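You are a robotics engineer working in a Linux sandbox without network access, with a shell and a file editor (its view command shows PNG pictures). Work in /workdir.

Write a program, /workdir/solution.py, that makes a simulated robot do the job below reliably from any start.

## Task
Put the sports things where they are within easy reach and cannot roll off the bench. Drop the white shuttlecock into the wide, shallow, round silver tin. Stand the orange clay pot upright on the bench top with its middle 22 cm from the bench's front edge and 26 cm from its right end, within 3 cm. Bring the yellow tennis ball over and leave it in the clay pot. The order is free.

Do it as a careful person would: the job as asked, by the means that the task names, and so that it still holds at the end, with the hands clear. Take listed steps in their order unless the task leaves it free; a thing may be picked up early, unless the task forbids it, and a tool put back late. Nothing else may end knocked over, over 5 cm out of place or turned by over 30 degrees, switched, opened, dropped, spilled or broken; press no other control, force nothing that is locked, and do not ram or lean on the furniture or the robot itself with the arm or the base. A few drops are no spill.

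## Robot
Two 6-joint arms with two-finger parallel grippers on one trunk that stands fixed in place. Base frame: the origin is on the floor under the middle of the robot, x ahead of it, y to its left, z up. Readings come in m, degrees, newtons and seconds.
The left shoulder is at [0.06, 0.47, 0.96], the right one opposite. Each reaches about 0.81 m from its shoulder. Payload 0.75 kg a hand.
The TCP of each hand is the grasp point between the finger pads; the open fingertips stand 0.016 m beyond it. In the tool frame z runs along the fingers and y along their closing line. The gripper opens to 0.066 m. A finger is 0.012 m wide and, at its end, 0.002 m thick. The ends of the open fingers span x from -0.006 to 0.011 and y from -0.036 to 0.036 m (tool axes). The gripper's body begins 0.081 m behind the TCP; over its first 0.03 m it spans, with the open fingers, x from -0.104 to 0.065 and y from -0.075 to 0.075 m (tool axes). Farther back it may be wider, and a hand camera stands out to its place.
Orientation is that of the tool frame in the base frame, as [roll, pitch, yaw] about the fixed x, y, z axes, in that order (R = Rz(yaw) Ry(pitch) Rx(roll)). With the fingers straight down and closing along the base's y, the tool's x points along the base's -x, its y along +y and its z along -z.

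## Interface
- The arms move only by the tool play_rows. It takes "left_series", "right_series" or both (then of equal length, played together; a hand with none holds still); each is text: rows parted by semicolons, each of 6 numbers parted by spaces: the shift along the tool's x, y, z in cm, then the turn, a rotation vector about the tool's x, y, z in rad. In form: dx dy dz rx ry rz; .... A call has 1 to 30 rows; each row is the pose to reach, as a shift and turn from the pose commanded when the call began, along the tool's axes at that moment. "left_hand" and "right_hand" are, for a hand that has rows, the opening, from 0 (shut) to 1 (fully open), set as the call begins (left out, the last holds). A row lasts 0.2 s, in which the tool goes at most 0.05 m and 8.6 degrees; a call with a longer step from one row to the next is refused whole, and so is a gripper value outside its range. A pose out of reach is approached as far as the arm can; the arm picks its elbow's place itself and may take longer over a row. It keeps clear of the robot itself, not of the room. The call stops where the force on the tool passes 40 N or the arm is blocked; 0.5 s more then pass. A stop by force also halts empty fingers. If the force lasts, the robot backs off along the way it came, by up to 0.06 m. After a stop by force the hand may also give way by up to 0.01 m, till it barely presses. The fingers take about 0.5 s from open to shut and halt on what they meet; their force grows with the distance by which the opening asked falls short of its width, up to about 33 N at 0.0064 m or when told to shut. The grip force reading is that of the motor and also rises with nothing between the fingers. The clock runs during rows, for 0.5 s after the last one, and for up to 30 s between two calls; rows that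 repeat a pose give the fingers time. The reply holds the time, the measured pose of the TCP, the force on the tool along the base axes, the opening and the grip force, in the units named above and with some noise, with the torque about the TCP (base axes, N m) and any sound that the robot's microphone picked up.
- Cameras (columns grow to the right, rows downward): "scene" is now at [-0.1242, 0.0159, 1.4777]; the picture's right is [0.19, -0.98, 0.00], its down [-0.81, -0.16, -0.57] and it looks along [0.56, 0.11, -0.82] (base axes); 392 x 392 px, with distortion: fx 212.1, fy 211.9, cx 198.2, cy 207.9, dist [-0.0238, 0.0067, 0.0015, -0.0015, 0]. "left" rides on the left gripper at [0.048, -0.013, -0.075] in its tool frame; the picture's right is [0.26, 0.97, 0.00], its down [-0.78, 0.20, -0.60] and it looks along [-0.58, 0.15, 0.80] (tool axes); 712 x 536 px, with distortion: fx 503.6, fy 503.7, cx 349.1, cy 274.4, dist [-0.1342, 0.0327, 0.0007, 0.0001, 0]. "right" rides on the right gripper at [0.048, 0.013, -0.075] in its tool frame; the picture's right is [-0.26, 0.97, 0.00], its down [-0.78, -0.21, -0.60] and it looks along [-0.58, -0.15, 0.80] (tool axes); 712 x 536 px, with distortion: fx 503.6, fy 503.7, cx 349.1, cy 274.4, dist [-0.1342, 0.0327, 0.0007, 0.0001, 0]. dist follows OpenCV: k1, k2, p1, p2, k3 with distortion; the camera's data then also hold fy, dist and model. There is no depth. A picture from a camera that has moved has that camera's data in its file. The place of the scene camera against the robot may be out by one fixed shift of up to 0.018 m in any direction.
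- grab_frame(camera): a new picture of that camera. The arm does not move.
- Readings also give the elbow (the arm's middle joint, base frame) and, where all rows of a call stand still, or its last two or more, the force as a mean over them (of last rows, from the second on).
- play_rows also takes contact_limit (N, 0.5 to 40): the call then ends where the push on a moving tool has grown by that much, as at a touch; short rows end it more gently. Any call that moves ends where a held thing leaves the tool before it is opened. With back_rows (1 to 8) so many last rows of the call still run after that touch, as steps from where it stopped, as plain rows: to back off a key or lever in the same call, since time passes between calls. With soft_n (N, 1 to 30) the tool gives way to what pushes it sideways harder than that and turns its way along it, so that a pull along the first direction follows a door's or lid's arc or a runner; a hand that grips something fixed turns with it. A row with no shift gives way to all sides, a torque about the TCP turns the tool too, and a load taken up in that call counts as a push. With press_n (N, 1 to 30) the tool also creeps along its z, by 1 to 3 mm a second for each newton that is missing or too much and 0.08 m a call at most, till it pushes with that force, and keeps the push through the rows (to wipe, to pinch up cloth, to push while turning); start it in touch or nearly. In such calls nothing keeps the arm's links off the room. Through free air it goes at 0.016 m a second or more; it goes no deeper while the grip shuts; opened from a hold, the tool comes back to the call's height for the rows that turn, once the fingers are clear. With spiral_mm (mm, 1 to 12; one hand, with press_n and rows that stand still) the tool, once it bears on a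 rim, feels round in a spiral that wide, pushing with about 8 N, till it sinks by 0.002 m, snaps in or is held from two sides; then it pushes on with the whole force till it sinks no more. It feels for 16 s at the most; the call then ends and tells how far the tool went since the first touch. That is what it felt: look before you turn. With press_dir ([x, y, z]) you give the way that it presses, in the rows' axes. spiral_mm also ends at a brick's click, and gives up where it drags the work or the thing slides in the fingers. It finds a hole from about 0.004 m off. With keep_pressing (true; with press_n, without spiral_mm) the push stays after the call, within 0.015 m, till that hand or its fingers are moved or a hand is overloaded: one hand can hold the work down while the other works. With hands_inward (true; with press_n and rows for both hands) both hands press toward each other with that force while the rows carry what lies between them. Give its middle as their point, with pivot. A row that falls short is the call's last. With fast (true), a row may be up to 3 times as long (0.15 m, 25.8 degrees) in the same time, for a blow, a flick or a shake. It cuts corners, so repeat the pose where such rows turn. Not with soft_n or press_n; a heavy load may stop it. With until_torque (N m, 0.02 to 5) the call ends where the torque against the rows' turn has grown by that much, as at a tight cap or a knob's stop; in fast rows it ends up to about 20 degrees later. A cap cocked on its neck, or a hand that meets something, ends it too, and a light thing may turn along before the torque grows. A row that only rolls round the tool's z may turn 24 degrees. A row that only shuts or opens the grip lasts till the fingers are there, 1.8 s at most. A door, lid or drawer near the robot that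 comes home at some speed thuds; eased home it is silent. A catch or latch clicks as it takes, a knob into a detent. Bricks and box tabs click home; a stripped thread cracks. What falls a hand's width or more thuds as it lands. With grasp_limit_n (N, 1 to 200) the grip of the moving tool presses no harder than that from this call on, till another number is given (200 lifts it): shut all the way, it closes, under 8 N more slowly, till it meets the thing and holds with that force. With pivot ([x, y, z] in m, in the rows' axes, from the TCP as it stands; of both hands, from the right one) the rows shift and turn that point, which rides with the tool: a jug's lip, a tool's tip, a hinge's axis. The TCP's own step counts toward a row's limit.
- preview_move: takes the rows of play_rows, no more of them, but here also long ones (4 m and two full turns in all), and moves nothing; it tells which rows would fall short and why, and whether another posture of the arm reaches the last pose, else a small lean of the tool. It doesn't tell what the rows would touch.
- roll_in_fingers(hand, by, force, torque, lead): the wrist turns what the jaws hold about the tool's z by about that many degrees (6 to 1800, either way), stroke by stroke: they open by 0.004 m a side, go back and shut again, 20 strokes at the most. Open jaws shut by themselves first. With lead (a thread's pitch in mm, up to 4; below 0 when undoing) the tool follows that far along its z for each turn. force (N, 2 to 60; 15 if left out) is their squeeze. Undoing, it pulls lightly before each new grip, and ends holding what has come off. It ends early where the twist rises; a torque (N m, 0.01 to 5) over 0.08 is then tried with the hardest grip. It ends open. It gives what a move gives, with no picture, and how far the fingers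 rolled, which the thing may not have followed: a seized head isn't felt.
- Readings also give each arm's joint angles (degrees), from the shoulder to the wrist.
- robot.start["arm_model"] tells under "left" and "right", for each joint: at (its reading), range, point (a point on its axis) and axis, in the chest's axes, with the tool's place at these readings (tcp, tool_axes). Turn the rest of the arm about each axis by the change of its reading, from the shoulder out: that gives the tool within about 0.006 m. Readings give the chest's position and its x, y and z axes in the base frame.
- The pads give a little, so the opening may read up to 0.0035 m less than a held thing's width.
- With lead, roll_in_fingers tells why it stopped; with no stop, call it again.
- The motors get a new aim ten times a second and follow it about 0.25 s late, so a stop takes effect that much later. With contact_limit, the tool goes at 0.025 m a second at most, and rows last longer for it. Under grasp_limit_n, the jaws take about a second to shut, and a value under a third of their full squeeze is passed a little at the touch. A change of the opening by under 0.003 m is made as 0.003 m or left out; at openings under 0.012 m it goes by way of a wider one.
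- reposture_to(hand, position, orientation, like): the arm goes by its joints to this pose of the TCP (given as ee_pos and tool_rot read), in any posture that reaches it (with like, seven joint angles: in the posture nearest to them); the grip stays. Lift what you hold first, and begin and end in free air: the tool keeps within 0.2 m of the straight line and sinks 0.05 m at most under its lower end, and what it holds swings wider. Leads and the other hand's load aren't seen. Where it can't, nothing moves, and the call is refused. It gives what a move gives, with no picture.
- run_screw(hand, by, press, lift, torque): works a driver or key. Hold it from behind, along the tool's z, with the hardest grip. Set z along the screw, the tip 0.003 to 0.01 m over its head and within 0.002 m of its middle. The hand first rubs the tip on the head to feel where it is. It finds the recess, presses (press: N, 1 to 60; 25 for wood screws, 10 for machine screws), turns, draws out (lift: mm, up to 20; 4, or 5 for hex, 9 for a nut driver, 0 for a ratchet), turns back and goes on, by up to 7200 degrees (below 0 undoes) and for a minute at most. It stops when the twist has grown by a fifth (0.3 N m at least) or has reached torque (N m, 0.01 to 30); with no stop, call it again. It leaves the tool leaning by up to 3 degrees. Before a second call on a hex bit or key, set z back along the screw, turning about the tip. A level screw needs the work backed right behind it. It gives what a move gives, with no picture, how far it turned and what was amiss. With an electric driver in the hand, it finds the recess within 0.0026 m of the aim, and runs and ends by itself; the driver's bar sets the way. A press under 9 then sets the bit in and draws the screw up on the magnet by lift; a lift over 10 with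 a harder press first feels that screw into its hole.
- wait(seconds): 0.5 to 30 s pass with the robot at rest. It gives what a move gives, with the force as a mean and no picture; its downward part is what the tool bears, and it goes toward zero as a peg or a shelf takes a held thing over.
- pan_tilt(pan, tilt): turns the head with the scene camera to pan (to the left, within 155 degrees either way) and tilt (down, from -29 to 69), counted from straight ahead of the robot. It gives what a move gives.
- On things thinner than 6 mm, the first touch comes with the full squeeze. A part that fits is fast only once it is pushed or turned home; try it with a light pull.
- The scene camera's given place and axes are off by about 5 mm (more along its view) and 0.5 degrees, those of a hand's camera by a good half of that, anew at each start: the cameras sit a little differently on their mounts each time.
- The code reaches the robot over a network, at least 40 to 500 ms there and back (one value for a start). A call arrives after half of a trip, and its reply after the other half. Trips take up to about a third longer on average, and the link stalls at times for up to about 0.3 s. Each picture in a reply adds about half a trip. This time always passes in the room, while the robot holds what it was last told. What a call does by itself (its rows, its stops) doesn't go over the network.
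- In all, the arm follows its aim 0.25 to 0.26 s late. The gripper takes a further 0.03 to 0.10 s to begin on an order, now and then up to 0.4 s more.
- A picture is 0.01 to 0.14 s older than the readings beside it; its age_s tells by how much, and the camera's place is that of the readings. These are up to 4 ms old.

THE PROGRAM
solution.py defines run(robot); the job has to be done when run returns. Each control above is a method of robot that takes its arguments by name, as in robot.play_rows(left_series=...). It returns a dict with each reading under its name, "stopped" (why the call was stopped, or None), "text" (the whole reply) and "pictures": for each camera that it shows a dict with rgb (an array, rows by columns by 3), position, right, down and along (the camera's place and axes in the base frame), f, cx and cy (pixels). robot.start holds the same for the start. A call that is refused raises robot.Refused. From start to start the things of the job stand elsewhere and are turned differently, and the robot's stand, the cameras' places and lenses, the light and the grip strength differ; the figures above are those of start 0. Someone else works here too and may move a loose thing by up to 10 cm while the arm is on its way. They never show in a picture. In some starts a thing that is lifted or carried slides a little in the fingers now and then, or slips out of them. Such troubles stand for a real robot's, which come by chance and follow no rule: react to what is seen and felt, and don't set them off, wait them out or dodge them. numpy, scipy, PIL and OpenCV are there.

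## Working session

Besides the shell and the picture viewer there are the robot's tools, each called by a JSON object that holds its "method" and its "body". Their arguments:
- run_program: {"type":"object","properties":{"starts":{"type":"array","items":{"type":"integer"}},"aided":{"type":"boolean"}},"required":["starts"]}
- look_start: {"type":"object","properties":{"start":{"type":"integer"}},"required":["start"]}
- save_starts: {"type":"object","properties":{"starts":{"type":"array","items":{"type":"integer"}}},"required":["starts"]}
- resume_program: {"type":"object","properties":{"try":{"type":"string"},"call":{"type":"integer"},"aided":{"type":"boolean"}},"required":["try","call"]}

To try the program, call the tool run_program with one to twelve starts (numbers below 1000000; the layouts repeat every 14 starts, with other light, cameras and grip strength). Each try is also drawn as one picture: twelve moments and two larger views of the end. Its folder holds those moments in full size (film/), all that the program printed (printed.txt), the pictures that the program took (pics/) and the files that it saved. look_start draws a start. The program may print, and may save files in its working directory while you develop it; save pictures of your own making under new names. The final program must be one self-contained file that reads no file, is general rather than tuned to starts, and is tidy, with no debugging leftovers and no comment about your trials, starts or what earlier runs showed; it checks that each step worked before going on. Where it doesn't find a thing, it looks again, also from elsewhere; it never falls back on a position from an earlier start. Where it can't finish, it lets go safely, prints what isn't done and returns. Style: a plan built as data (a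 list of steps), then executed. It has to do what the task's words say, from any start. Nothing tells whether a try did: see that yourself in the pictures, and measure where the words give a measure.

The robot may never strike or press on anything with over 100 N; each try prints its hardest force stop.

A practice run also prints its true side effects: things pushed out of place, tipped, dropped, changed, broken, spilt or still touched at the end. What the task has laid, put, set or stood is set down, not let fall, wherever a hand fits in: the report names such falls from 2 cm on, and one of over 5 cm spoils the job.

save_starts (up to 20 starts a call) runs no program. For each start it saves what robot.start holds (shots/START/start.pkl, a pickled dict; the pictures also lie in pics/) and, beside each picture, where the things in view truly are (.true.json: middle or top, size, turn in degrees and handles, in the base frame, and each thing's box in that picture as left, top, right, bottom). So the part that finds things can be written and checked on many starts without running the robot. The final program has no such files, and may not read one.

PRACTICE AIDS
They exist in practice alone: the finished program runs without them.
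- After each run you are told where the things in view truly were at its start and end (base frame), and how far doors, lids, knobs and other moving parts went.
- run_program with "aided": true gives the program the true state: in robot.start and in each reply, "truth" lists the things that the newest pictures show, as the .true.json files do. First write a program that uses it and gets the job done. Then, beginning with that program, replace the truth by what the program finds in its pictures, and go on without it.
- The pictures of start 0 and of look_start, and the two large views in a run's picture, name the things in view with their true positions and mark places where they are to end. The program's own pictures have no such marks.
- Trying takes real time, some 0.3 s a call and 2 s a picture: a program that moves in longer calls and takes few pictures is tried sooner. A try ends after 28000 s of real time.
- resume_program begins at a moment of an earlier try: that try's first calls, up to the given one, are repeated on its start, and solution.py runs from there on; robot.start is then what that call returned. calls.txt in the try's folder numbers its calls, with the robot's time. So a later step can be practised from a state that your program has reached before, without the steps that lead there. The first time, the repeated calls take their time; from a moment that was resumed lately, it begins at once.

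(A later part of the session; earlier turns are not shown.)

```bash
cd /workdir && md5sum solution.py solution_v8_final.py && ls && wc -l src/*.py && cat src/b_vision.py
```

```text
205fb7c17cb0eb44ac6e718969e4b181  solution.py
205fb7c17cb0eb44ac6e718969e4b181  solution_v8_final.py
build.sh
dev
hooks
m1.png
m2.png
pics
runs
shots
solution.py
solution_v5_final.py
solution_v6_final.py
solution_v7_final.py
solution_v8_final.py
src
src_v1
src_v2
src_v3
src_v4
src_v5
src_v6
src_v7
src_v8
start0
  141 src/a_model.py
  251 src/b_vision.py
  290 src/c_hand.py
  422 src/d_job.py
   65 src/z_debug.py
 1169 total

# -------------------------------------------------------------------------------------- seeing

class View:
    """One picture, undistorted, with its colours reckoned against those of the bench's wood."""

    def __init__(self, picture, wood=None):
        rgb = picture["rgb"].astype(np.float32)
        self.eye = np.array(picture["position"], float)
        self.axes = np.array([picture["right"], picture["down"], picture["along"]], float)
        self.centre = np.array([picture["cx"], picture["cy"]], float)
        self.focal = 0.93 * picture["f"]
        lens, pinhole = np.eye(3), np.eye(3)
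        lens[0, 0], lens[1, 1] = picture["f"], picture.get("fy", picture["f"])
        pinhole[0, 0] = pinhole[1, 1] = self.focal
        lens[:2, 2] = pinhole[:2, 2] = self.centre
        maps = cv2.initUndistortRectifyMap(lens, np.array(picture.get("dist", [0] * 5), float), None,
                                           pinhole, rgb.shape[1::-1], cv2.CV_32FC1)
        self.seen = cv2.remap(np.ones(rgb.shape[:2], np.float32), *maps, cv2.INTER_LINEAR)
        image = cv2.remap(rgb, *maps, cv2.INTER_LINEAR, borderMode=cv2.BORDER_REPLICATE)
        r, g, b = np.moveaxis(np.log(cv2.GaussianBlur(image, (0, 0), self.focal / 500) + 4), 2, 0)
        tones = np.dstack([r - g, g - b, g])
        woody = (abs(r - 2 * g + b + 0.13) < 0.15) & (abs(r - b - 0.87) < 0.3) & (g > 4)
        if woody.mean() > 0.08:
            wood = np.median(tones[woody], axis=0)
        self.wood = np.array([0.37, 0.5, 4.9], np.float32) if wood is None else wood
        red, amber, light = np.moveaxis(tones - self.wood, 2, 0)
        pale, hue = -red - amber, red - amber
        grey = ramp(pale, 0.25, 0.5) * ramp(pale, 1.5, 1.2) * ramp(hue, -0.2, -0.05)
        self.light = light
        self.colours = {
            "wood": ramp(abs(hue), 0.24, 0.14) * ramp(abs(pale), 0.45, 0.25) * ramp(light, -1.2, -0.9),
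            "yellow": ramp(hue, -0.05, -0.25) * ramp(red, -0.2, -0.3),
            "clay": ramp(hue, 0.12, 0.26) * ramp(hue, 0.72, 0.6) * ramp(pale, 0.2, 0.0),
            "white": grey * ramp(light, 0.15, 0.4) * ramp(light - pale, -0.4, -0.25),  # steel's glints are paler
            "steel": grey * ramp(pale, 0.35, 0.6) * (1 - 0.5 * ramp(light, 0.1, 0.3)),
            "clear": grey * ramp(light, -0.35, -0.1) * ramp(light, 0.55, 0.35),
        }
        # Each of these drops at the outline of a thing of that colour.
        self.contrasts = {"yellow": -red + 0.3 * np.clip(-hue, 0, 0.5), "clay": np.minimum(red - 0.3 * amber, 0.27),
                          "white": np.minimum(pale, 0.55), "steel": np.minimum(pale, 0.7), "clear": pale}

    def project(self, points):
        local = (points - self.eye) @ self.axes.T
        return self.centre + self.focal * local[..., :2] / np.maximum(local[..., 2:], 0.01)

    def rays(self, pixels):
        return unit(np.c_[(pixels - self.centre) / self.focal, np.ones(len(pixels))] @ self.axes)

    @staticmethod
    def sample(image, pixels):
        return map_coordinates(image, [pixels[..., 1], pixels[..., 0]], order=1)

    def hide(self, points, margin=8):
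        """Leaves out the part of the picture that a convex solid covers."""
        hull = cv2.convexHull(self.project(points.reshape(-1, 3)).astype(np.int32))
        cv2.fillConvexPoly(self.seen, hull, 0)
        cv2.polylines(self.seen, [hull], True, 0, 2 * margin)

    def outline(self, body):
        """Pixels along the body's outline, with their outward normals."""
        rings = self.project(body.rings())
        low = rings.min(axis=(0, 1))
        scale = 300 / (rings.max(axis=(0, 1)) - low).max()
        canvas = np.zeros((310, 310), np.uint8)
        for pair in zip(rings, rings[1:]):
            cv2.fillConvexPoly(canvas, cv2.convexHull(((np.vstack(pair) - low) * scale + 5.5).astype(np.int32)), 1)
        contour = max(cv2.findContours(canvas, cv2.RETR_EXTERNAL, cv2.CHAIN_APPROX_NONE)[0], key=len)[:, 0]
        tangents = unit(np.roll(contour, -6, axis=0) - np.roll(contour, 6, axis=0))[::6]
        return (contour[::6] - 5) / scale + low, tangents[:, ::-1] * [-1, 1]

    def edges(self, body, reach):
        """The rays through the edges within reach of the body's outline, and the share of it in view."""
        pixels, normals = self.outline(body)
        half = max(reach * self.focal / norm(body.middle - self.eye), 2.0)
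        offsets = np.arange(-half - 3, half + 3.1, 0.5)
        lines = pixels[:, None] + offsets[:, None] * normals[:, None]
        clear = self.sample(self.seen, lines) > 0.99
        drops = -2 * gaussian_filter1d(self.sample(self.contrasts[body.thing.colour], lines), 2.0, order=1)
        drops *= cv2.erode(clear.astype(np.uint8), np.ones((1, 11))) * (abs(offsets) <= half)
        best = np.argmax(drops * (1 - 0.5 * (offsets / half) ** 2), axis=1)
        rows = np.arange(len(lines))
        in_view = clear[:, len(offsets) // 2]
        found = in_view & (drops[rows, best] > 0.018)
        return self.rays(lines[rows, best][found]), in_view.mean(), in_view.sum()

    def covered(self, colour, points):
        """The share of the points at which the picture shows this colour."""
        return self.sample(self.colours[colour], self.project(points)).mean()


def search(view, thing, centre, size, allowed=None):
    """Where the picture best shows the thing standing, in a square about centre, and how well (0 to 1)."""
    cell = 0.004
    grid = np.dstack(np.mgrid[-size:size:cell, -size:size:cell]) + centre[:2]
    spread = norm(np.dstack(np.mgrid[-24:25, -24:25]) * cell)
    low, high = thing.profile[[0, -1], 0]
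    heights = low + (high - low) * np.array([0.15, 0.5, 0.85] if thing is BALL else [0.0, 0.5, 0.95])
    score = np.zeros(grid.shape[:2])
    for height in heights:
        radius = np.interp(height, *thing.profile.T)
        pixels = view.project(np.dstack([grid, np.full(grid.shape[:2], BENCH_HEIGHT + height)]))
        seen = view.sample(view.seen, pixels)
        colour = view.sample(view.colours[thing.colour], pixels) * seen
        for weight, patch in ((1.0, spread < radius), (-0.7, abs(spread - radius - 0.012) < 0.007)):
            kernel = patch / patch.sum()
            shown = np.maximum(cv2.filter2D(seen, -1, kernel), 0.6)
            score += weight * cv2.filter2D(colour, -1, kernel) / shown / len(heights)
    if allowed is not None:
        score[~allowed(grid)] = 0
    best = np.unravel_index(np.argmax(score), score.shape)
    return standing(thing, grid[best]), score[best]


@dataclass
class Match:
    """A body fitted to a picture."""

    body: Body
    lean: np.ndarray  # that it seems to have
    rise: float  # over the guess; a thing of another size seems to float or sink
    in_view: float  # the share of its outline that the picture holds
    support: float  # the share of that on which an edge was found

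    @property
    def good(self):
        return abs(self.rise) < 0.02 and self.in_view > 0.1 and self.support > (0.55 if self.in_view > 0.2 else 0.8)


def fit(view, body, pivot, rise, lean, reach=0.012, slide=0.05):
    """Fits the body's outline to the picture's edges.

    It may slide and rise by about so much, and lean about the pivot; one on its side may also turn.
    """
    freedom = np.array([slide, slide, rise, lean, lean, 0 if body.upright else 40])

    def posed(state):
        change = state * freedom
        placed = body.moved(change[:3], turn([0, 0, change[5]]), body.middle)
        return placed, np.array([*change[3:5], 0])

    def shown(state):
        placed, leaning = posed(state)
        return placed.moved(0, turn(leaning), pivot)

    state = np.zeros(6)
    noise = max(0.0004, 0.7 * norm(body.middle - view.eye) / view.focal)
    for span in (reach, reach, reach / 2, reach / 4):
        rays, in_view, count = view.edges(shown(state), span)
        if len(rays) < 12:
            return Match(body, np.zeros(3), 0.0, in_view, 0.0)

        def errors(trial):
            misses = shown(trial).miss(view.eye, rays) / max(noise, span / 5)
            return np.r_[np.sign(misses) * np.sqrt(np.log1p(misses ** 2)) * 0.6, trial]

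        def slopes(trial):
            here = errors(trial)
            return np.transpose([(errors(trial + 0.004 * way) - here) / 0.004 for way in np.eye(6)])

        state = least_squares(errors, state, slopes, max_nfev=8, ftol=1e-3).x
    close = abs(shown(state).miss(view.eye, rays)) < max(0.0013, 1.5 * noise)
    return Match(*posed(state), state[2] * rise, in_view, close.sum() / max(count, 1))


def fit_at_rest(view, guess, pivot, rise, lean, reach=0.012):
    """Fits a thing that rests on the bench near the guess; one that can topple is tried on its side too."""
    match = fit(view, guess, pivot, rise, lean, reach)
    if match.support < 0.8 and guess.thing in (SHUTTLECOCK, POT):
        others = [lying(guess.thing, guess.middle, heading) for heading in range(0, 360, 45)]
        others += [] if guess.upright else [standing(guess.thing, guess.middle)]
        best = max((fit(view, other, pivot, rise, lean, 0.02) for other in others), key=lambda m: m.support)
        if best.good and best.in_view > 0.5 and best.support > match.support + 0.1:
            return best
    return match


@dataclass
class Bench:
    """The front right corner of the bench top, and the ways to its back and to its left."""

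    corner: np.ndarray
    axes: np.ndarray

    def point(self, from_front, from_right):
        return self.corner + np.array([from_front, from_right]) @ self.axes

    def holds(self, xy, margin=0.0):
        back, left = np.moveaxis((xy - self.corner) @ self.axes.T, -1, 0)
        return (back > margin) & (back < BENCH_DEPTH - margin) & (left > margin) & (left < BENCH_SEARCHED)


def straight_line(along, across):
    """Slope and offset of the line across(along) that most points lie on, or None if there are too few."""
    if len(along) < 40:
        return None
    picks = np.linspace(0, len(along) - 1, 12).astype(int)
    lines = [np.polyfit(along[[i, j]], across[[i, j]], 1) for i in picks for j in picks if i < j]
    near = max((abs(np.polyval(line, along) - across) < 0.004 for line in lines), key=np.sum)
    return np.polyfit(along[near], across[near], 1) if near.sum() >= 40 else None


def find_bench(view):
    """Finds the front edge and the right end of the bench top, or returns None."""
    xs, ys = np.arange(0.0, 0.8, 0.002), np.arange(-0.8, 0.8, 0.002)
    points = np.dstack(np.broadcast_arrays(xs[:, None], ys, BENCH_HEIGHT))
    wood = (view.sample(view.colours["wood"] * view.seen, view.project(points)) > 0.5).astype(np.uint8)
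    wood = cv2.morphologyEx(wood, cv2.MORPH_OPEN, np.ones((11, 11)))
    count, labels, stats, _ = cv2.connectedComponentsWithStats(wood)
    if count < 2:
        return None
    top = labels == 1 + np.argmax(stats[1:, cv2.CC_STAT_AREA])
    columns = np.flatnonzero(top.any(axis=0))[:400]
    rows = np.flatnonzero(top.any(axis=1))[:240]
    front = straight_line(ys[columns], xs[top.argmax(axis=0)[columns]])
    end = straight_line(xs[rows], ys[top.argmax(axis=1)[rows]])
    if front is None or end is None or abs(front[0] + end[0]) > 0.1:
        return None
    corner = np.linalg.solve([[1, -front[0]], [-end[0], 1]], [front[1], end[1]])
    bench = Bench(corner, unit(np.array([[1, end[0]], [front[0], 1]])))
    if view.sample(view.seen, view.project(on_bench(bench.point(0.1, -0.04))[None]))[0] < 0.99:
        return None
    # The wood's front face shows as a darker band; the top begins just behind where it gets lighter.
    depths = np.arange(0.0, 0.04, 0.001)
    strip = np.array([[on_bench(bench.point(back, left)) for back in depths] for left in np.arange(0.03, 0.5, 0.005)])
    light = np.median(np.exp(view.sample(view.light, view.project(strip))), axis=0)
    band = depths[8 + np.argmax(gaussian_filter1d(light, 1.5, order=1)[8:30])]
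    return Bench(bench.point(band + 0.004, 0), bench.axes)


def fingertip_outline(margin):
    """Points so far outside the outline of the open fingertips as their camera sees it, in the tool's axes."""
    back = np.linspace(0.001, 0.014, 8)
    half = 0.005 + 0.19 * back + margin
    lines = [(np.linspace(-0.004, 0.004, 16), -margin, 0.0), (half, 0.0018 + 0.5 * back, -back), (-half, 0.0, -back)]
    tip = np.vstack([np.transpose(np.broadcast_arrays(*line)) for line in lines]) + PADS + [0, 0.033, 0.016]
    return np.vstack([tip, tip * [1, -1, 1]])


def camera_offset(view, position, rotation):
    """How far a hand's camera sits from its given place in the tool's axes, by the open fingertips; or None."""
    light, offset = np.exp(view.light), np.zeros(3)
    for step, margin in ((0.00125, 0.001), (0.00025, 0.0004)):
        trials = offset + step * np.mgrid[-7:8, -7:8, -7:8].reshape(3, -1).T
        lines = [position + (fingertip_outline(side * margin) - trials[:, None]) @ rotation.T for side in (1, -1)]
        outside, inside = view.sample(light, view.project(np.array(lines)))
        contrast = (outside - inside) / (outside + inside + 1e-6)
        best = np.argmax(contrast.mean(axis=1))
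        offset = trials[best]
    shown = (contrast[best] > 0.1).reshape(2, -1).mean(axis=1)
    return offset if shown.min() > 0.6 else None
```

```bash
cd /workdir && cat src/a_model.py && cat dev/t38.py && cat dev/t39.py
```

```text
"""Puts the shuttlecock into the tin, stands the clay pot on its mark and leaves the ball in it.

The head camera finds the bench's edges and the things on it. A hand camera then guides each grip
and each setting down. After every step the bench is looked over again, and whatever does not hold
is done anew. Lengths are in metres and angles in degrees.
"""
from dataclasses import dataclass
from itertools import product
from operator import itemgetter

import cv2
import numpy as np
from scipy.ndimage import gaussian_filter1d, map_coordinates
from scipy.optimize import least_squares
from scipy.spatial.transform import Rotation

UP = np.array([0.0, 0.0, 1.0])
BENCH_HEIGHT = 0.86
BENCH_DEPTH = 0.56
BENCH_SEARCHED = 1.0  # how far from the bench's right end things are looked for
CABINET_FRONT, CABINET_UNDERSIDE = 0.5, 0.18  # behind the bench's front edge, and over its top
PADS = np.array([0.0033, 0.0, 0.0])  # the middle of the finger pads, in the tool's axes


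class Setback(Exception):
    """An attempt has failed; the hands are made safe and the bench is looked over again."""


def norm(vector):
    return np.linalg.norm(vector, axis=-1)


def unit(vector):
    return vector / np.maximum(norm(vector), 1e-9)[..., None]


def ramp(value, zero, one):
    return np.clip((value - zero) / (one - zero), 0, 1)


def turn(degrees):
    """The rotation matrix of a rotation vector."""
    return Rotation.from_rotvec(degrees, degrees=True).as_matrix()


def on_bench(xy, height=0.0):
    return np.array([xy[0], xy[1], BENCH_HEIGHT + height])


# ---------------------------------------------------------------------------------- the things

class Thing:
    """A round thing, given by its colour and its (height, radius) pairs from foot to top.

    A search has to reach its least score to count. A vessel has a floor; what is carried has a squeeze and
    the range of widths that the fingers read when they hold it.
    """

    CELL = 0.001

    def __init__(self, name, colour, least, profile, floor=None, squeeze=None, held_widths=None):
        self.name, self.colour, self.least, self.profile = name, colour, least, np.array(profile)
        self.floor, self.squeeze, self.held_widths = floor, squeeze, held_widths
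        self.height, self.radius = self.profile.max(axis=0)
        corners = np.vstack([self.profile, self.profile[::-1] * [1, -1]])
        grid = np.dstack(np.mgrid[-0.1:0.25:self.CELL, 0:0.15:self.CELL])
        distance = np.full(grid.shape[:2], np.inf)
        for a, side in zip(corners, np.roll(corners, -1, axis=0) - corners):
            share = np.clip((grid - a) @ side / max(side @ side, 1e-12), 0, 1)
            distance = np.minimum(distance, norm(grid - a - share[..., None] * side))
        inside = grid[..., 1] < np.interp(grid[..., 0], *self.profile.T, left=-1, right=-1)
        self.distance = np.where(inside, -distance, distance)


@dataclass
class Body:
    """A thing at a place: the middle of its foot, and its axis."""

    thing: Thing
    foot: np.ndarray
    axis: np.ndarray

    def at(self, height):
        return self.foot + height * self.axis

    @property
    def middle(self):
        return self.at(self.thing.height / 2)

    @property
    def upright(self):
        return self.axis[2] > 0.8

    @property
    def bottom(self):
        return self.rings()[..., 2].min()

    def moved(self, shift, rotation=np.eye(3), pivot=0.0):
        return Body(self.thing, rotation @ (self.foot - pivot) + pivot + shift, rotation @ self.axis)

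    def rings(self):
        across = unit(np.cross(self.axis, np.eye(3)[np.argmin(abs(self.axis))]))
        angles = np.linspace(0, 2 * np.pi, 48, endpoint=False)[:, None]
        circle = np.cos(angles) * across + np.sin(angles) * np.cross(self.axis, across)
        return np.array([self.at(height) + radius * circle for height, radius in self.thing.profile])

    def distance(self, points):
        """How far the points lie outside the body (below zero: inside)."""
        along = (points - self.foot) @ self.axis
        out = norm(points - self.foot - along[..., None] * self.axis)
        cells = [(along + 0.1) / Thing.CELL, out / Thing.CELL]
        return map_coordinates(self.thing.distance, cells, order=1, mode="nearest")

    def miss(self, eye, rays):
        """By how much each ray passes the body by; zero on its outline."""
        depths = (rays @ (self.middle - eye))[:, None] + np.arange(-0.075, 0.075, 0.0015)
        return self.distance(eye + rays[:, None] * depths[..., None]).min(axis=1)


BALL = Thing("tennis ball", "yellow", 0.48,
             [(0.033 * (1 - np.cos(a)), 0.033 * np.sin(a)) for a in np.linspace(0, np.pi, 25)],
             squeeze=25, held_widths=(0.048, 0.0648))
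SHUTTLECOCK = Thing("shuttlecock", "white", 0.39, [(0, 0.0325), (0.06, 0.013), (0.075, 0.013), (0.084, 0.008)],
                    squeeze=15, held_widths=(0.014, 0.045))
POT = Thing("clay pot", "clay", 0.3, [(0, 0.035), (0.079, 0.046), (0.0795, 0.052), (0.095, 0.052)],
            floor=0.007, squeeze=200, held_widths=(0.0012, 0.02))
TIN = Thing("tin", "steel", 0.5, [(0, 0.066), (0.06, 0.069)], floor=0.005)
TIN_MOUTH = Thing("tin's mouth", "steel", 0.5, [(0.058, 0.069), (0.06, 0.069)])
JUG = Thing("jug", "clear", 0.35, [(0, 0.04), (0.13, 0.046)])


def standing(thing, xy):
    return Body(thing, on_bench(xy), UP)


def lying(thing, xy, heading):
    """The thing on its side with its middle over xy and its top end toward the heading."""
    slope = min(np.arctan2(thing.profile[0, 1] - radius, height) for height, radius in thing.profile[1:])
    body = Body(thing, np.zeros(3), turn([0, 0, heading]) @ [np.cos(slope), 0, -np.sin(slope)])
    return body.moved(on_bench(xy) - [*body.middle[:2], body.bottom])

exec(open('/workdir/dev/t22.py').read().split("if __name__")[0])
import os
from multiprocessing import Pool
cv2.setNumThreads(1)
VAR={'as is':None,'bright warm':(0.49,0.58,5.05),'brightest':(0.38,0.52,5.15),'bright cool':(0.25,0.43,5.08),'dark warm':(0.49,0.58,4.42),'dark cool':(0.25,0.43,4.42)}
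def varied(p,t):
    if t is None: return p
    d=np.array(t)-View(p).wood; gain=np.exp([d[2]+d[0],d[2],d[2]-d[1]])
    return {**p,'rgb':np.clip((p['rgb']+4.0)*gain-4,0,255).astype(np.uint8)}
def probe(view,thing,B,others):
    free=lambda xy: np.all([B.holds(xy),*(norm(xy-b.middle[:2])>b.thing.radius for b in others)],axis=0)
    g,s=search(view,TIN_MOUTH if thing is TIN else thing,B.point(.28,.55),.65,free); m=fit_at_rest(view,g,g.foot,0,0)
    return Body(thing,m.body.foot,m.body.axis),s,m.support*m.good,m.in_view
def one(a):
    run,stage=a; sc=sorted(os.path.basename(f)[:-4] for f in glob.glob(f'/workdir/runs/{run}/pics/*scene.png'))
    p0=pic(run,sc[1] if stage=='first' else sc[-1]); B0=find_bench(View(pic(run,sc[1]))); out=[]; ref={}
    for name,t in VAR.items():
        v=View(varied(p0,t))
        if stage=='first':
            B=find_bench(v); out.append((run,stage,name,'bench',norm(B.point(.22,.26)-B0.point(.22,.26)) if B else 9,0,0,0,0))
        shown={}
        for thing,ves in ((TIN,None),(POT,None),(JUG,None),(SHUTTLECOCK,TIN),(BALL,POT)):
            share=-1
            if ves in shown:
                V=shown[ves]; grid=np.mgrid[-1:1:0.08,-1:1:0.08].reshape(2,-1).T; mouth=grid[norm(grid)<0.85]*ves.radius
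                share=v.covered(thing.colour,V.at(ves.height)+np.c_[mouth,np.zeros(len(mouth))])
                if shows_inside(v,thing,V): v.hide(V.rings(),margin=1)
            b,s,sup,iv=probe(v,thing,B0,shown.values()); ref.setdefault(thing,b)
            out.append((run,stage,name,thing.name,norm(b.middle-ref[thing].middle),s,sup,share,b.upright))
            if s>=thing.least and sup>0.65: shown[thing]=b
    return out
if __name__=='__main__':
    runs=[os.path.basename(d) for d in sorted(glob.glob('/workdir/runs/030_*')+glob.glob('/workdir/runs/025_*'))]
    jobs=[(r,s) for r in runs for s in ('first','last') if not (s=='last' and '7003' in r)]
    with Pool(2) as p: out=sum(p.map(one,jobs,1),[])
    pickle.dump(out,open(f'/workdir/dev/t38_{sys.argv[1]}.pkl','wb'))
import pickle,sys,numpy as np
out=pickle.load(open(f'/workdir/dev/t38_{sys.argv[1]}.pkl','rb'))
for stage in ('first','last'):
    for th in dict.fromkeys(x[3] for x in out if x[1]==stage):
        for var in dict.fromkeys(x[2] for x in out):
            a=np.array([x[4:] for x in out if x[1:4]==(stage,var,th)],float)
            print('%-5s %-11s %-11s off max %5.1f  score %.2f/%.2f/%.2f  sup %.2f/%.2f/%.2f  share %.2f..%.2f lying %d'%(stage,th,var,a[:,0].max()*1000,*np.percentile(a[:,1],[0,50,100]),*np.percentile(a[:,2],[0,50,100]),a[:,3].min(),a[:,3].max(),(a[:,4]==0).sum()))
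```

```bash
cd /workdir && cat src/d_job.py
```

```text
# ------------------------------------------------------------------------------------- the job

@dataclass(frozen=True)
class Step:
    """Put a thing into a vessel, or stand it at a mark: so far from the bench's front edge and right end."""

    thing: Thing
    into: Thing = None
    mark: tuple = None

    def __str__(self):
        return f"{self.thing.name} " + (f"into the {self.into.name}" if self.into else "onto its mark")


PLAN = [
    Step(SHUTTLECOCK, into=TIN),
    Step(POT, mark=(0.22, 0.26)),
    Step(BALL, into=POT),
]
MARK_TOLERANCE = 0.013
ATTEMPTS = 7  # for each step
HEAD_POSES = [(0, 48), (-18, 54), (30, 45)]  # pan and tilt
LOOKOUTS = [("right", [0.42, -0.36, 1.15], 80), ("left", [0.42, 0.42, 1.15], -80), ("left", [0.36, 0.4, 1.15], 45)]
BETWEEN_THE_ARMS = np.array([0.32, 0.0, BENCH_HEIGHT])
TILTS = range(0, 51, 5)
SWINGS = range(-75, 76, 15)
# The stops on the way into a grip: how far short of it, and how exactly along the tool's axes. The camera
# looks again at each. The ball is as wide as the open fingers.
STAGES = {
    SHUTTLECOCK: [(0.09, 0.015), (0.045, 0.005), (0, (0.004, 0.004, 0.003))],
    POT: [(0.05, 0.005), (0.02, 0.004), (0, (0.006, 0.006, 0.0025))],
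    BALL: [(0.09, 0.015), (0.045, 0.005), (0.024, (0.004, 0.002, 0.005)), (0.016, (0.004, 0.0015, 0.005)), (0, 0.004)],
}
CARRY_GAP = 0.028  # between a carried thing and what it passes over


def grip_pose(body, rotation, wall):
    """The pose that takes the ball round its middle, the pot by its collar, the shuttlecock by its cork."""
    if body.thing is POT:  # the fingertips stay above the ledge inside, on which the pot would hang askew
        return Pose(body.at(0.085) + rotation @ [-0.008, wall * 0.0495, -0.016], rotation)
    point, short = (body.middle, 0.008) if body.thing is BALL else (body.at(0.069), 0.005)
    return Pose(point - rotation @ (PADS + [0, 0, short]), rotation)


def viewing_pose(body, rotation):
    """A pose over all loose things from which the camera sees the body just beyond the fingertips."""
    height = BENCH_HEIGHT + max(0.145, body.thing.height + 0.09)
    line = rotation @ [-np.sin(np.radians(25)), 0, np.cos(np.radians(25))]
    eye = rotation @ CAMERA
    return Pose(body.middle + line * (height - body.middle[2] + eye[2]) / line[2] - eye, rotation)


def resting_pose(held, rotation, target):
    """The pose that leaves the held thing on the bench at a point, or as deep in a vessel as the fingers fit."""
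    body = held.moved(0, rotation)
    if not isinstance(target, Body):
        return Pose(target - [*body.at(0.01)[:2], body.bottom], rotation)
    if target.thing is POT:
        centre = (body.middle + rotation @ [0.004, 0, -0.025]) / 2
        return Pose(target.at(POT.height - 0.007 + 0.018 * norm(rotation[:2, 2])) - centre * [1, 1, 0], rotation)
    gap = 0.003 if body.upright else 0.018
    return Pose(target.at(target.thing.floor + gap) - [*body.middle[:2], body.bottom], rotation)


def hovering_pose(held, rotation, target, gap=CARRY_GAP):
    """The pose over the resting one in which the held thing clears the bench or the vessel's rim."""
    rest = resting_pose(held, rotation, target)
    level = target.at(target.thing.height)[2] if isinstance(target, Body) else target[2]
    return rest.shifted((level + gap - rest.carry(held).bottom) * UP)


def sight(view, thing, bench, slack=0.0, others=()):
    """The thing as a view of the bench shows it apart from the others, or None.

    The view's height may be out by the slack.
    """
    def free(xy):
        return np.all([bench.holds(xy), *(norm(xy - body.middle[:2]) > body.thing.radius for body in others)], axis=0)

    guess, score = search(view, TIN_MOUTH if thing is TIN else thing, bench.point(0.28, 0.55), 0.65, free)
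    if score < thing.least:
        return None
    match = fit_at_rest(view, guess, guess.foot, slack, 0)
    return Body(thing, match.body.foot, match.body.axis) if match.good and match.support > 0.65 else None


def shows_inside(view, thing, vessel):
    grid = np.mgrid[-1:1:0.08, -1:1:0.08].reshape(2, -1).T
    mouth = grid[norm(grid) < 0.85] * vessel.thing.radius
    share = view.covered(thing.colour, vessel.at(vessel.thing.height) + np.c_[mouth, np.zeros(len(mouth))])
    return vessel.upright and share > (0.1 if vessel.thing is TIN else 0.03)  # the tin has glints


class Job:
    def __init__(self, robot, plan):
        self.robot, self.plan = robot, plan
        self.readings = dict(robot.start)
        self.hands = {side: Hand(robot, side, self.readings) for side in SHOULDERS}
        self.bench = None
        self.sighted = {}  # the things as the head camera shows them
        self.bodies = {}  # the same as the hands find them, or should
        self.within = {}  # the vessel that a thing shows in
        self.put_in = set()  # the things that a hand has let go in their vessels
        self.bias = np.zeros(3)  # from the head camera's places to those of the hands

    # -- looking the bench over

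    def obstacles(self, *leaving_out):
        return [body for thing, body in self.bodies.items() if thing not in leaving_out]

    def park(self):
        for side, hand in self.hands.items():
            if norm(hand.pose.position - PARKED[side]) > 0.03:
                hand.travel(Pose(PARKED[side], aimed(0, 0)), self.obstacles(), within=0.02)

    def head_view(self, pan, tilt):
        if norm(np.subtract(self.readings["head pan, tilt"], (pan, tilt))) > 1:
            self.readings.update(self.robot.pan_tilt(pan=pan, tilt=tilt))
        view = View(self.robot.grab_frame(camera="scene")["pictures"]["scene"])
        for hand in self.hands.values():
            hand.hide_in(view, self.bias)
        return view

    def views(self):
        """Views of the bench, each with its slack: from the head in several poses, then from the hands."""
        for pan, tilt in HEAD_POSES:
            yield self.head_view(pan, tilt), 0.0
        for side, position, yaw in LOOKOUTS if self.bench else []:
            self.hands[side].travel(Pose(np.array(position), aimed(yaw, 0)), self.obstacles(), within=0.02)
            view = self.hands[side].look()
            view.eye -= self.bias
            self.park()
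            yield view, 0.015

    def survey(self):
        """Parks the hands and finds the bench and the things, taking further views while some are missing."""
        self.park()
        self.sighted, self.within = {}, {}
        vessels = {step.thing: step.into for step in self.plan if step.into}
        for view, slack in self.views():
            self.bench = self.bench or find_bench(view)
            if not self.bench:
                continue
            for hand in self.hands.values():
                hand.cabinets = Cabinets(self.spot(CABINET_FRONT, 0.2) + CABINET_UNDERSIDE * UP, self.bench.axes[0])
            shown = {}
            for thing in (*vessels.values(), JUG, *vessels):
                vessel = shown.get(vessels.get(thing))
                inside = vessel and shows_inside(view, thing, vessel)
                if inside:
                    view.hide(vessel.rings(), margin=1)
                # A glint may look like a thing in a vessel, so one that was not put there is looked for outside.
                body = not (inside and thing in self.put_in) and sight(view, thing, self.bench, slack, shown.values())
                if body:
                    shown[thing] = body
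                elif inside:
                    self.within[thing] = vessel.thing
            self.sighted = {thing: body for thing, body in (shown | self.sighted).items() if thing not in self.within}
            self.bodies = {thing: body.moved(self.bias) for thing, body in self.sighted.items()}
            if {*vessels, *vessels.values()} <= {*self.sighted, *self.within}:
                return

    def holds(self, step):
        if step.into:
            return self.within.get(step.thing) is step.into
        body = self.sighted.get(step.thing)
        return bool(body) and body.upright and norm(body.foot[:2] - self.bench.point(*step.mark)) < MARK_TOLERANCE

    # -- choosing how to do it

    def spot(self, from_front, from_right):
        return on_bench(self.bench.point(from_front, from_right) + self.bias[:2])

    def free_spot(self, thing, near):
        """A place on the bench near the point that is clear of the other things and of the marks."""
        taken = self.obstacles(thing)
        taken += [standing(step.thing, self.spot(*step.mark)) for step in self.plan
                  if step.mark and step.thing is not thing]
        spots = [self.spot(back, left) for back in np.arange(0.09, 0.36, 0.02) for left in np.arange(0.1, 1.0, 0.02)]
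        return min(spots, key=lambda spot: 20 * norm(spot - near)
                   + min(crowding(clearance(standing(thing, spot).rings(), taken) - 0.035), 100))

    def choose_rest(self, hand, held, target):
        """The cost and the hand's rotation of the best way to leave the held thing at the target."""
        vessel = target.thing if isinstance(target, Body) else None
        heading = hand.heading(target.foot if vessel else target)
        obstacles = self.obstacles(held.thing, vessel)
        best = (np.inf, None)
        for tilt, swing in product(range(0, 26, 5) if vessel is POT else TILTS, SWINGS):
            rotation = aimed(heading + swing, tilt)
            if held.thing is BALL:
                cost = tilt / 4 + 10 * ramp(tilt, 15, 25) if vessel else tilt / 15
            else:
                slant = np.degrees(np.arccos(np.clip((rotation @ held.axis)[2], -1, 1)))
                cost = min(slant, abs(slant - 105)) / (5 if vessel else 2)
            cost += abs(swing) / 45
            if cost < best[0]:
                poses = [resting_pose(held, rotation, target), hovering_pose(held, rotation, target)]
                best = min(best, (cost + hand.cost(poses, obstacles, FULL_OPENING), rotation), key=itemgetter(0))
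        return best

    def choose_grip(self, body, target, hands):
        """The hand, rotation and wall with which to take the body and bring it to the target, or None."""
        obstacles = self.obstacles(body.thing)
        best = (np.inf, None)
        for hand, tilt, wall in product(hands, TILTS, (-1, 1) if body.thing is POT else (0,)):
            yaws = hand.heading(body.middle) + np.array(SWINGS)
            if not body.upright:
                yaws = np.degrees(np.arctan2(body.axis[1], body.axis[0])) + np.array([0, 180])
            options = []
            for yaw in yaws:
                grip = grip_pose(body, aimed(yaw, tilt), wall)
                poses = [viewing_pose(body, grip.rotation), grip.shifted(-0.045 * grip.pointing), grip,
                         grip.shifted(0.04 * UP)]
                swing = abs((yaw - hand.heading(body.middle) + 180) % 360 - 180)
                awkward = tilt / 15 + 2 * ramp(tilt, 35, 50) + swing / 45
                options.append((awkward + hand.cost(poses, obstacles, FULL_OPENING), grip))
            cost, grip = min(options, key=itemgetter(0))
            if cost < best[0]:
                cost += self.choose_rest(hand, grip.take(body), target)[0]
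                best = min(best, (cost, (hand, grip.rotation, wall)), key=itemgetter(0))
        return best[1]

    # -- taking a thing

    def inspect(self, hand, thing, view):
        """Finds the thing in the hand's view and tells whether it still is as it was thought to be."""
        guess = self.bodies[thing]
        body = hand.find(view, guess)
        if not body:
            raise Setback(f"the {thing.name} does not show where it was")
        self.bodies[thing] = body
        return norm((body.middle - guess.middle)[:2]) < 0.025 and body.axis @ guess.axis > 0.9

    def approach(self, thing, target):
        """Brings a hand to where it sees the thing well, following it if it has been moved."""
        hands = self.hands.values()
        for _ in range(4):
            choice = self.choose_grip(self.bodies[thing], target, hands)
            if not choice:
                raise Setback(f"no hand can take the {thing.name} where it is")
            hand, rotation, _ = choice
            hands = [hand]
            hand.travel(viewing_pose(self.bodies[thing], rotation), self.obstacles(), within=0.012)
            if self.inspect(hand, thing, hand.look()):
                return choice
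        raise Setback(f"the {thing.name} does not stay in one place")

    def watch_others(self, thing):
        """Makes sure that the head shows no other thing of the plan at a new place, where it may be in the way."""
        view = self.head_view(*HEAD_POSES[0])
        for other in [step.thing for step in self.plan if step.thing is not thing and step.thing in self.sighted]:
            last = self.sighted[other]
            unmoved = fit(view, last, last.foot, 0, 0, reach=0.006, slide=0.003)
            if unmoved.good and unmoved.support > 0.8:  # what the arm half hides may also fit at another place
                continue
            body = sight(view, other, self.bench, others=[body for body in self.sighted.values() if body is not last])
            if body and 0.025 < norm((body.middle - last.middle)[:2]) < 0.14:
                raise Setback(f"the {other.name} has been moved")

    def close_in(self, hand, thing, rotation, wall, back, within):
        """Goes to so far short of the grip, anew if the camera then shows the thing somewhat off."""
        for _ in range(3):
            guess = self.bodies[thing]
            grip = grip_pose(guess, rotation, wall)
            hand.move(grip.shifted(-back * grip.pointing), CARRYING if back > 0.03 else CREEPING, within)
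            body = hand.track(hand.look(), guess) if back else guess
            if not body or norm(body.middle - guess.middle) > 0.03:
                break
            self.bodies[thing] = body
            if norm(body.middle - guess.middle) < 0.012:
                return
        raise Setback(f"the {thing.name} is not where the hand came to take it")

    def pick_up(self, thing, target):
        """Takes the thing with a hand that can bring it to the target, and returns that hand."""
        hand, rotation, wall = self.approach(thing, target)
        for back, within in STAGES[thing]:
            self.watch_others(thing)
            self.close_in(hand, thing, rotation, wall, back, within)
        body = self.bodies[thing]
        hand.level = body.bottom - BENCH_HEIGHT
        offset = (body.middle - self.sighted[thing].middle) * [1, 1, 0]
        if norm(offset - self.bias) < 0.03:
            self.bias = offset
        hand.set_fingers(0, thing.squeeze)
        if not hand.grips(thing):
            raise Setback(f"the fingers missed the {thing.name}")
        hand.held = hand.pose.take(self.bodies.pop(thing))
        self.bodies = {other: self.sighted[other].moved(self.bias + hand.level * UP) for other in self.bodies}
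        hand.move(hand.pose.shifted(CARRY_GAP * UP), CREEPING, 0.008)
        hand.check_hold()
        return hand

    # -- leaving it

    def rest_rotation(self, hand, target):
        rotation = self.choose_rest(hand, hand.held, target)[1]
        if rotation is None:
            raise Setback(f"the {hand.held.thing.name} cannot be brought to its place")
        return rotation

    def sight_upright(self, vessel):
        body = sight(self.head_view(*HEAD_POSES[0]), vessel, self.bench)
        return body if body and body.upright else None

    def line_up(self, hand, vessel):
        """Brings the held thing over the vessel, following it if it is moved; returns the hand's rotation."""
        for _ in range(5):
            rotation = self.rest_rotation(hand, self.bodies[vessel])
            hover = hovering_pose(hand.held, rotation, self.bodies[vessel])
            hand.travel(hover, self.obstacles(), 0.006)
            body = self.sight_upright(vessel)
            if not body:  # the hand may hide it from the head
                aside = min((hover.shifted([0, side, 0]) for side in (-0.12, 0.12)),
                            key=lambda pose: hand.cost([pose], self.obstacles(), hand.width, hand.held))
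                hand.travel(aside, self.obstacles(), 0.012)
                body = self.sight_upright(vessel)
            if not body:
                raise Setback(f"the {vessel.name} does not show where it was")
            last, self.sighted[vessel] = self.sighted[vessel], body
            if norm(body.foot - last.foot) < 0.008:
                return rotation
            self.bodies[vessel] = body.moved(self.bias + hand.level * UP)
        raise Setback(f"the {vessel.name} does not stay in one place")

    def put_into(self, hand, vessel):
        rotation = self.line_up(hand, vessel)
        for gap in (0.003, -0.012) if vessel is POT else ():  # the pot leaves the fingers little room
            hand.move(hovering_pose(hand.held, rotation, self.bodies[POT], gap), CREEPING, (0.003, 0.003, 0.006))
            body = hand.track(hand.check_hold(), self.bodies[POT])
            if not body:
                raise Setback("the clay pot does not show round the ball")
            self.bodies[POT] = body
        if vessel is not POT:
            hand.check_hold()
        hand.lower(resting_pose(hand.held, rotation, self.bodies[vessel]))
        self.put_in.add(hand.held.thing)
        self.let_go(hand)

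    def put_down(self, hand, spot):
        target = spot + hand.level * UP
        rotation = self.rest_rotation(hand, target)
        hand.travel(hovering_pose(hand.held, rotation, target), self.obstacles(), 0.004)
        hand.check_hold()
        hand.lower(resting_pose(hand.held, rotation, target))
        self.let_go(hand)

    @staticmethod
    def let_go(hand):
        """Opens the fingers just enough, and draws the hand back and up."""
        held, hand.held = hand.held, None
        hand.set_fingers(FULL_OPENING if held is None else hand.width + 0.024)
        pose = hand.pose
        hand.move(pose.shifted(-0.04 * unit(pose.pointing - UP)), CREEPING, 0.012)
        hand.move(pose.shifted(-0.1 * unit(pose.pointing - 0.3 * UP)), CARRYING, 0.02)
        hand.set_fingers(FULL_OPENING)

    # -- the steps

    def set_aside(self, thing, near):
        spot = self.free_spot(thing, near)
        self.put_down(self.pick_up(thing, spot), spot)

    def attempt(self, step):
        """Does the step, or what has to come before: clearing its mark, or handing its thing to the other arm."""
        for thing in filter(None, (step.thing, step.into)):
            if thing not in self.bodies:
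                raise Setback(f"the {thing.name} is nowhere to be seen")
            if thing.floor and not self.bodies[thing].upright:
                raise Setback(f"the {thing.name} lies on its side")
        target = self.bodies[step.into] if step.into else self.spot(*step.mark)
        for thing in (BALL, SHUTTLECOCK) if step.mark else ():
            if thing in self.bodies and clearance(standing(step.thing, target).rings(), [self.bodies[thing]]) < 0.012:
                return self.set_aside(thing, self.bodies[thing].foot)
        if not self.choose_grip(self.bodies[step.thing], target, self.hands.values()):
            return self.set_aside(step.thing, BETWEEN_THE_ARMS)
        hand = self.pick_up(step.thing, target)
        if step.into:
            return self.put_into(hand, step.into)
        return self.put_down(hand, self.spot(*step.mark))

    def make_safe(self, hand):
        """Sets down what the hand still holds, at a free spot or else right below, and draws the hand up."""
        for tried in range(4):
            try:
                if hand.held:
                    below = on_bench(hand.pose.carry(hand.held).middle, hand.level)
                    if tried < 2:
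                        self.put_down(hand, self.free_spot(hand.held.thing, below))
                        return
                    hand.lower(resting_pose(hand.held, hand.pose.rotation, below))
                if hand.held or hand.width < FULL_OPENING - 0.002 or hand.pose.position[2] < BENCH_HEIGHT + 0.14:
                    self.let_go(hand)
                return
            except Setback as setback:
                print(f"While making the {hand.side} hand safe: {setback}")

    def execute(self):
        """Does the steps that do not hold, until all do or their attempts are spent; returns those left."""
        attempts = dict.fromkeys(self.plan, 0)
        undone = self.plan
        for _ in range((ATTEMPTS + 1) * len(self.plan)):
            try:
                self.survey()
                undone = [step for step in self.plan if not self.holds(step)]
                step = next((step for step in undone if attempts[step] < ATTEMPTS), None)
                if not step:
                    break
                attempts[step] += 1
                self.attempt(step)
            except Setback as setback:
                print(f"Setback: {setback}")
                for hand in self.hands.values():
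                    self.make_safe(hand)
        return undone


def run(robot):
    undone = Job(robot, PLAN).execute()
    print("Not done: " + "; ".join(map(str, undone)) if undone else "All done.")
```

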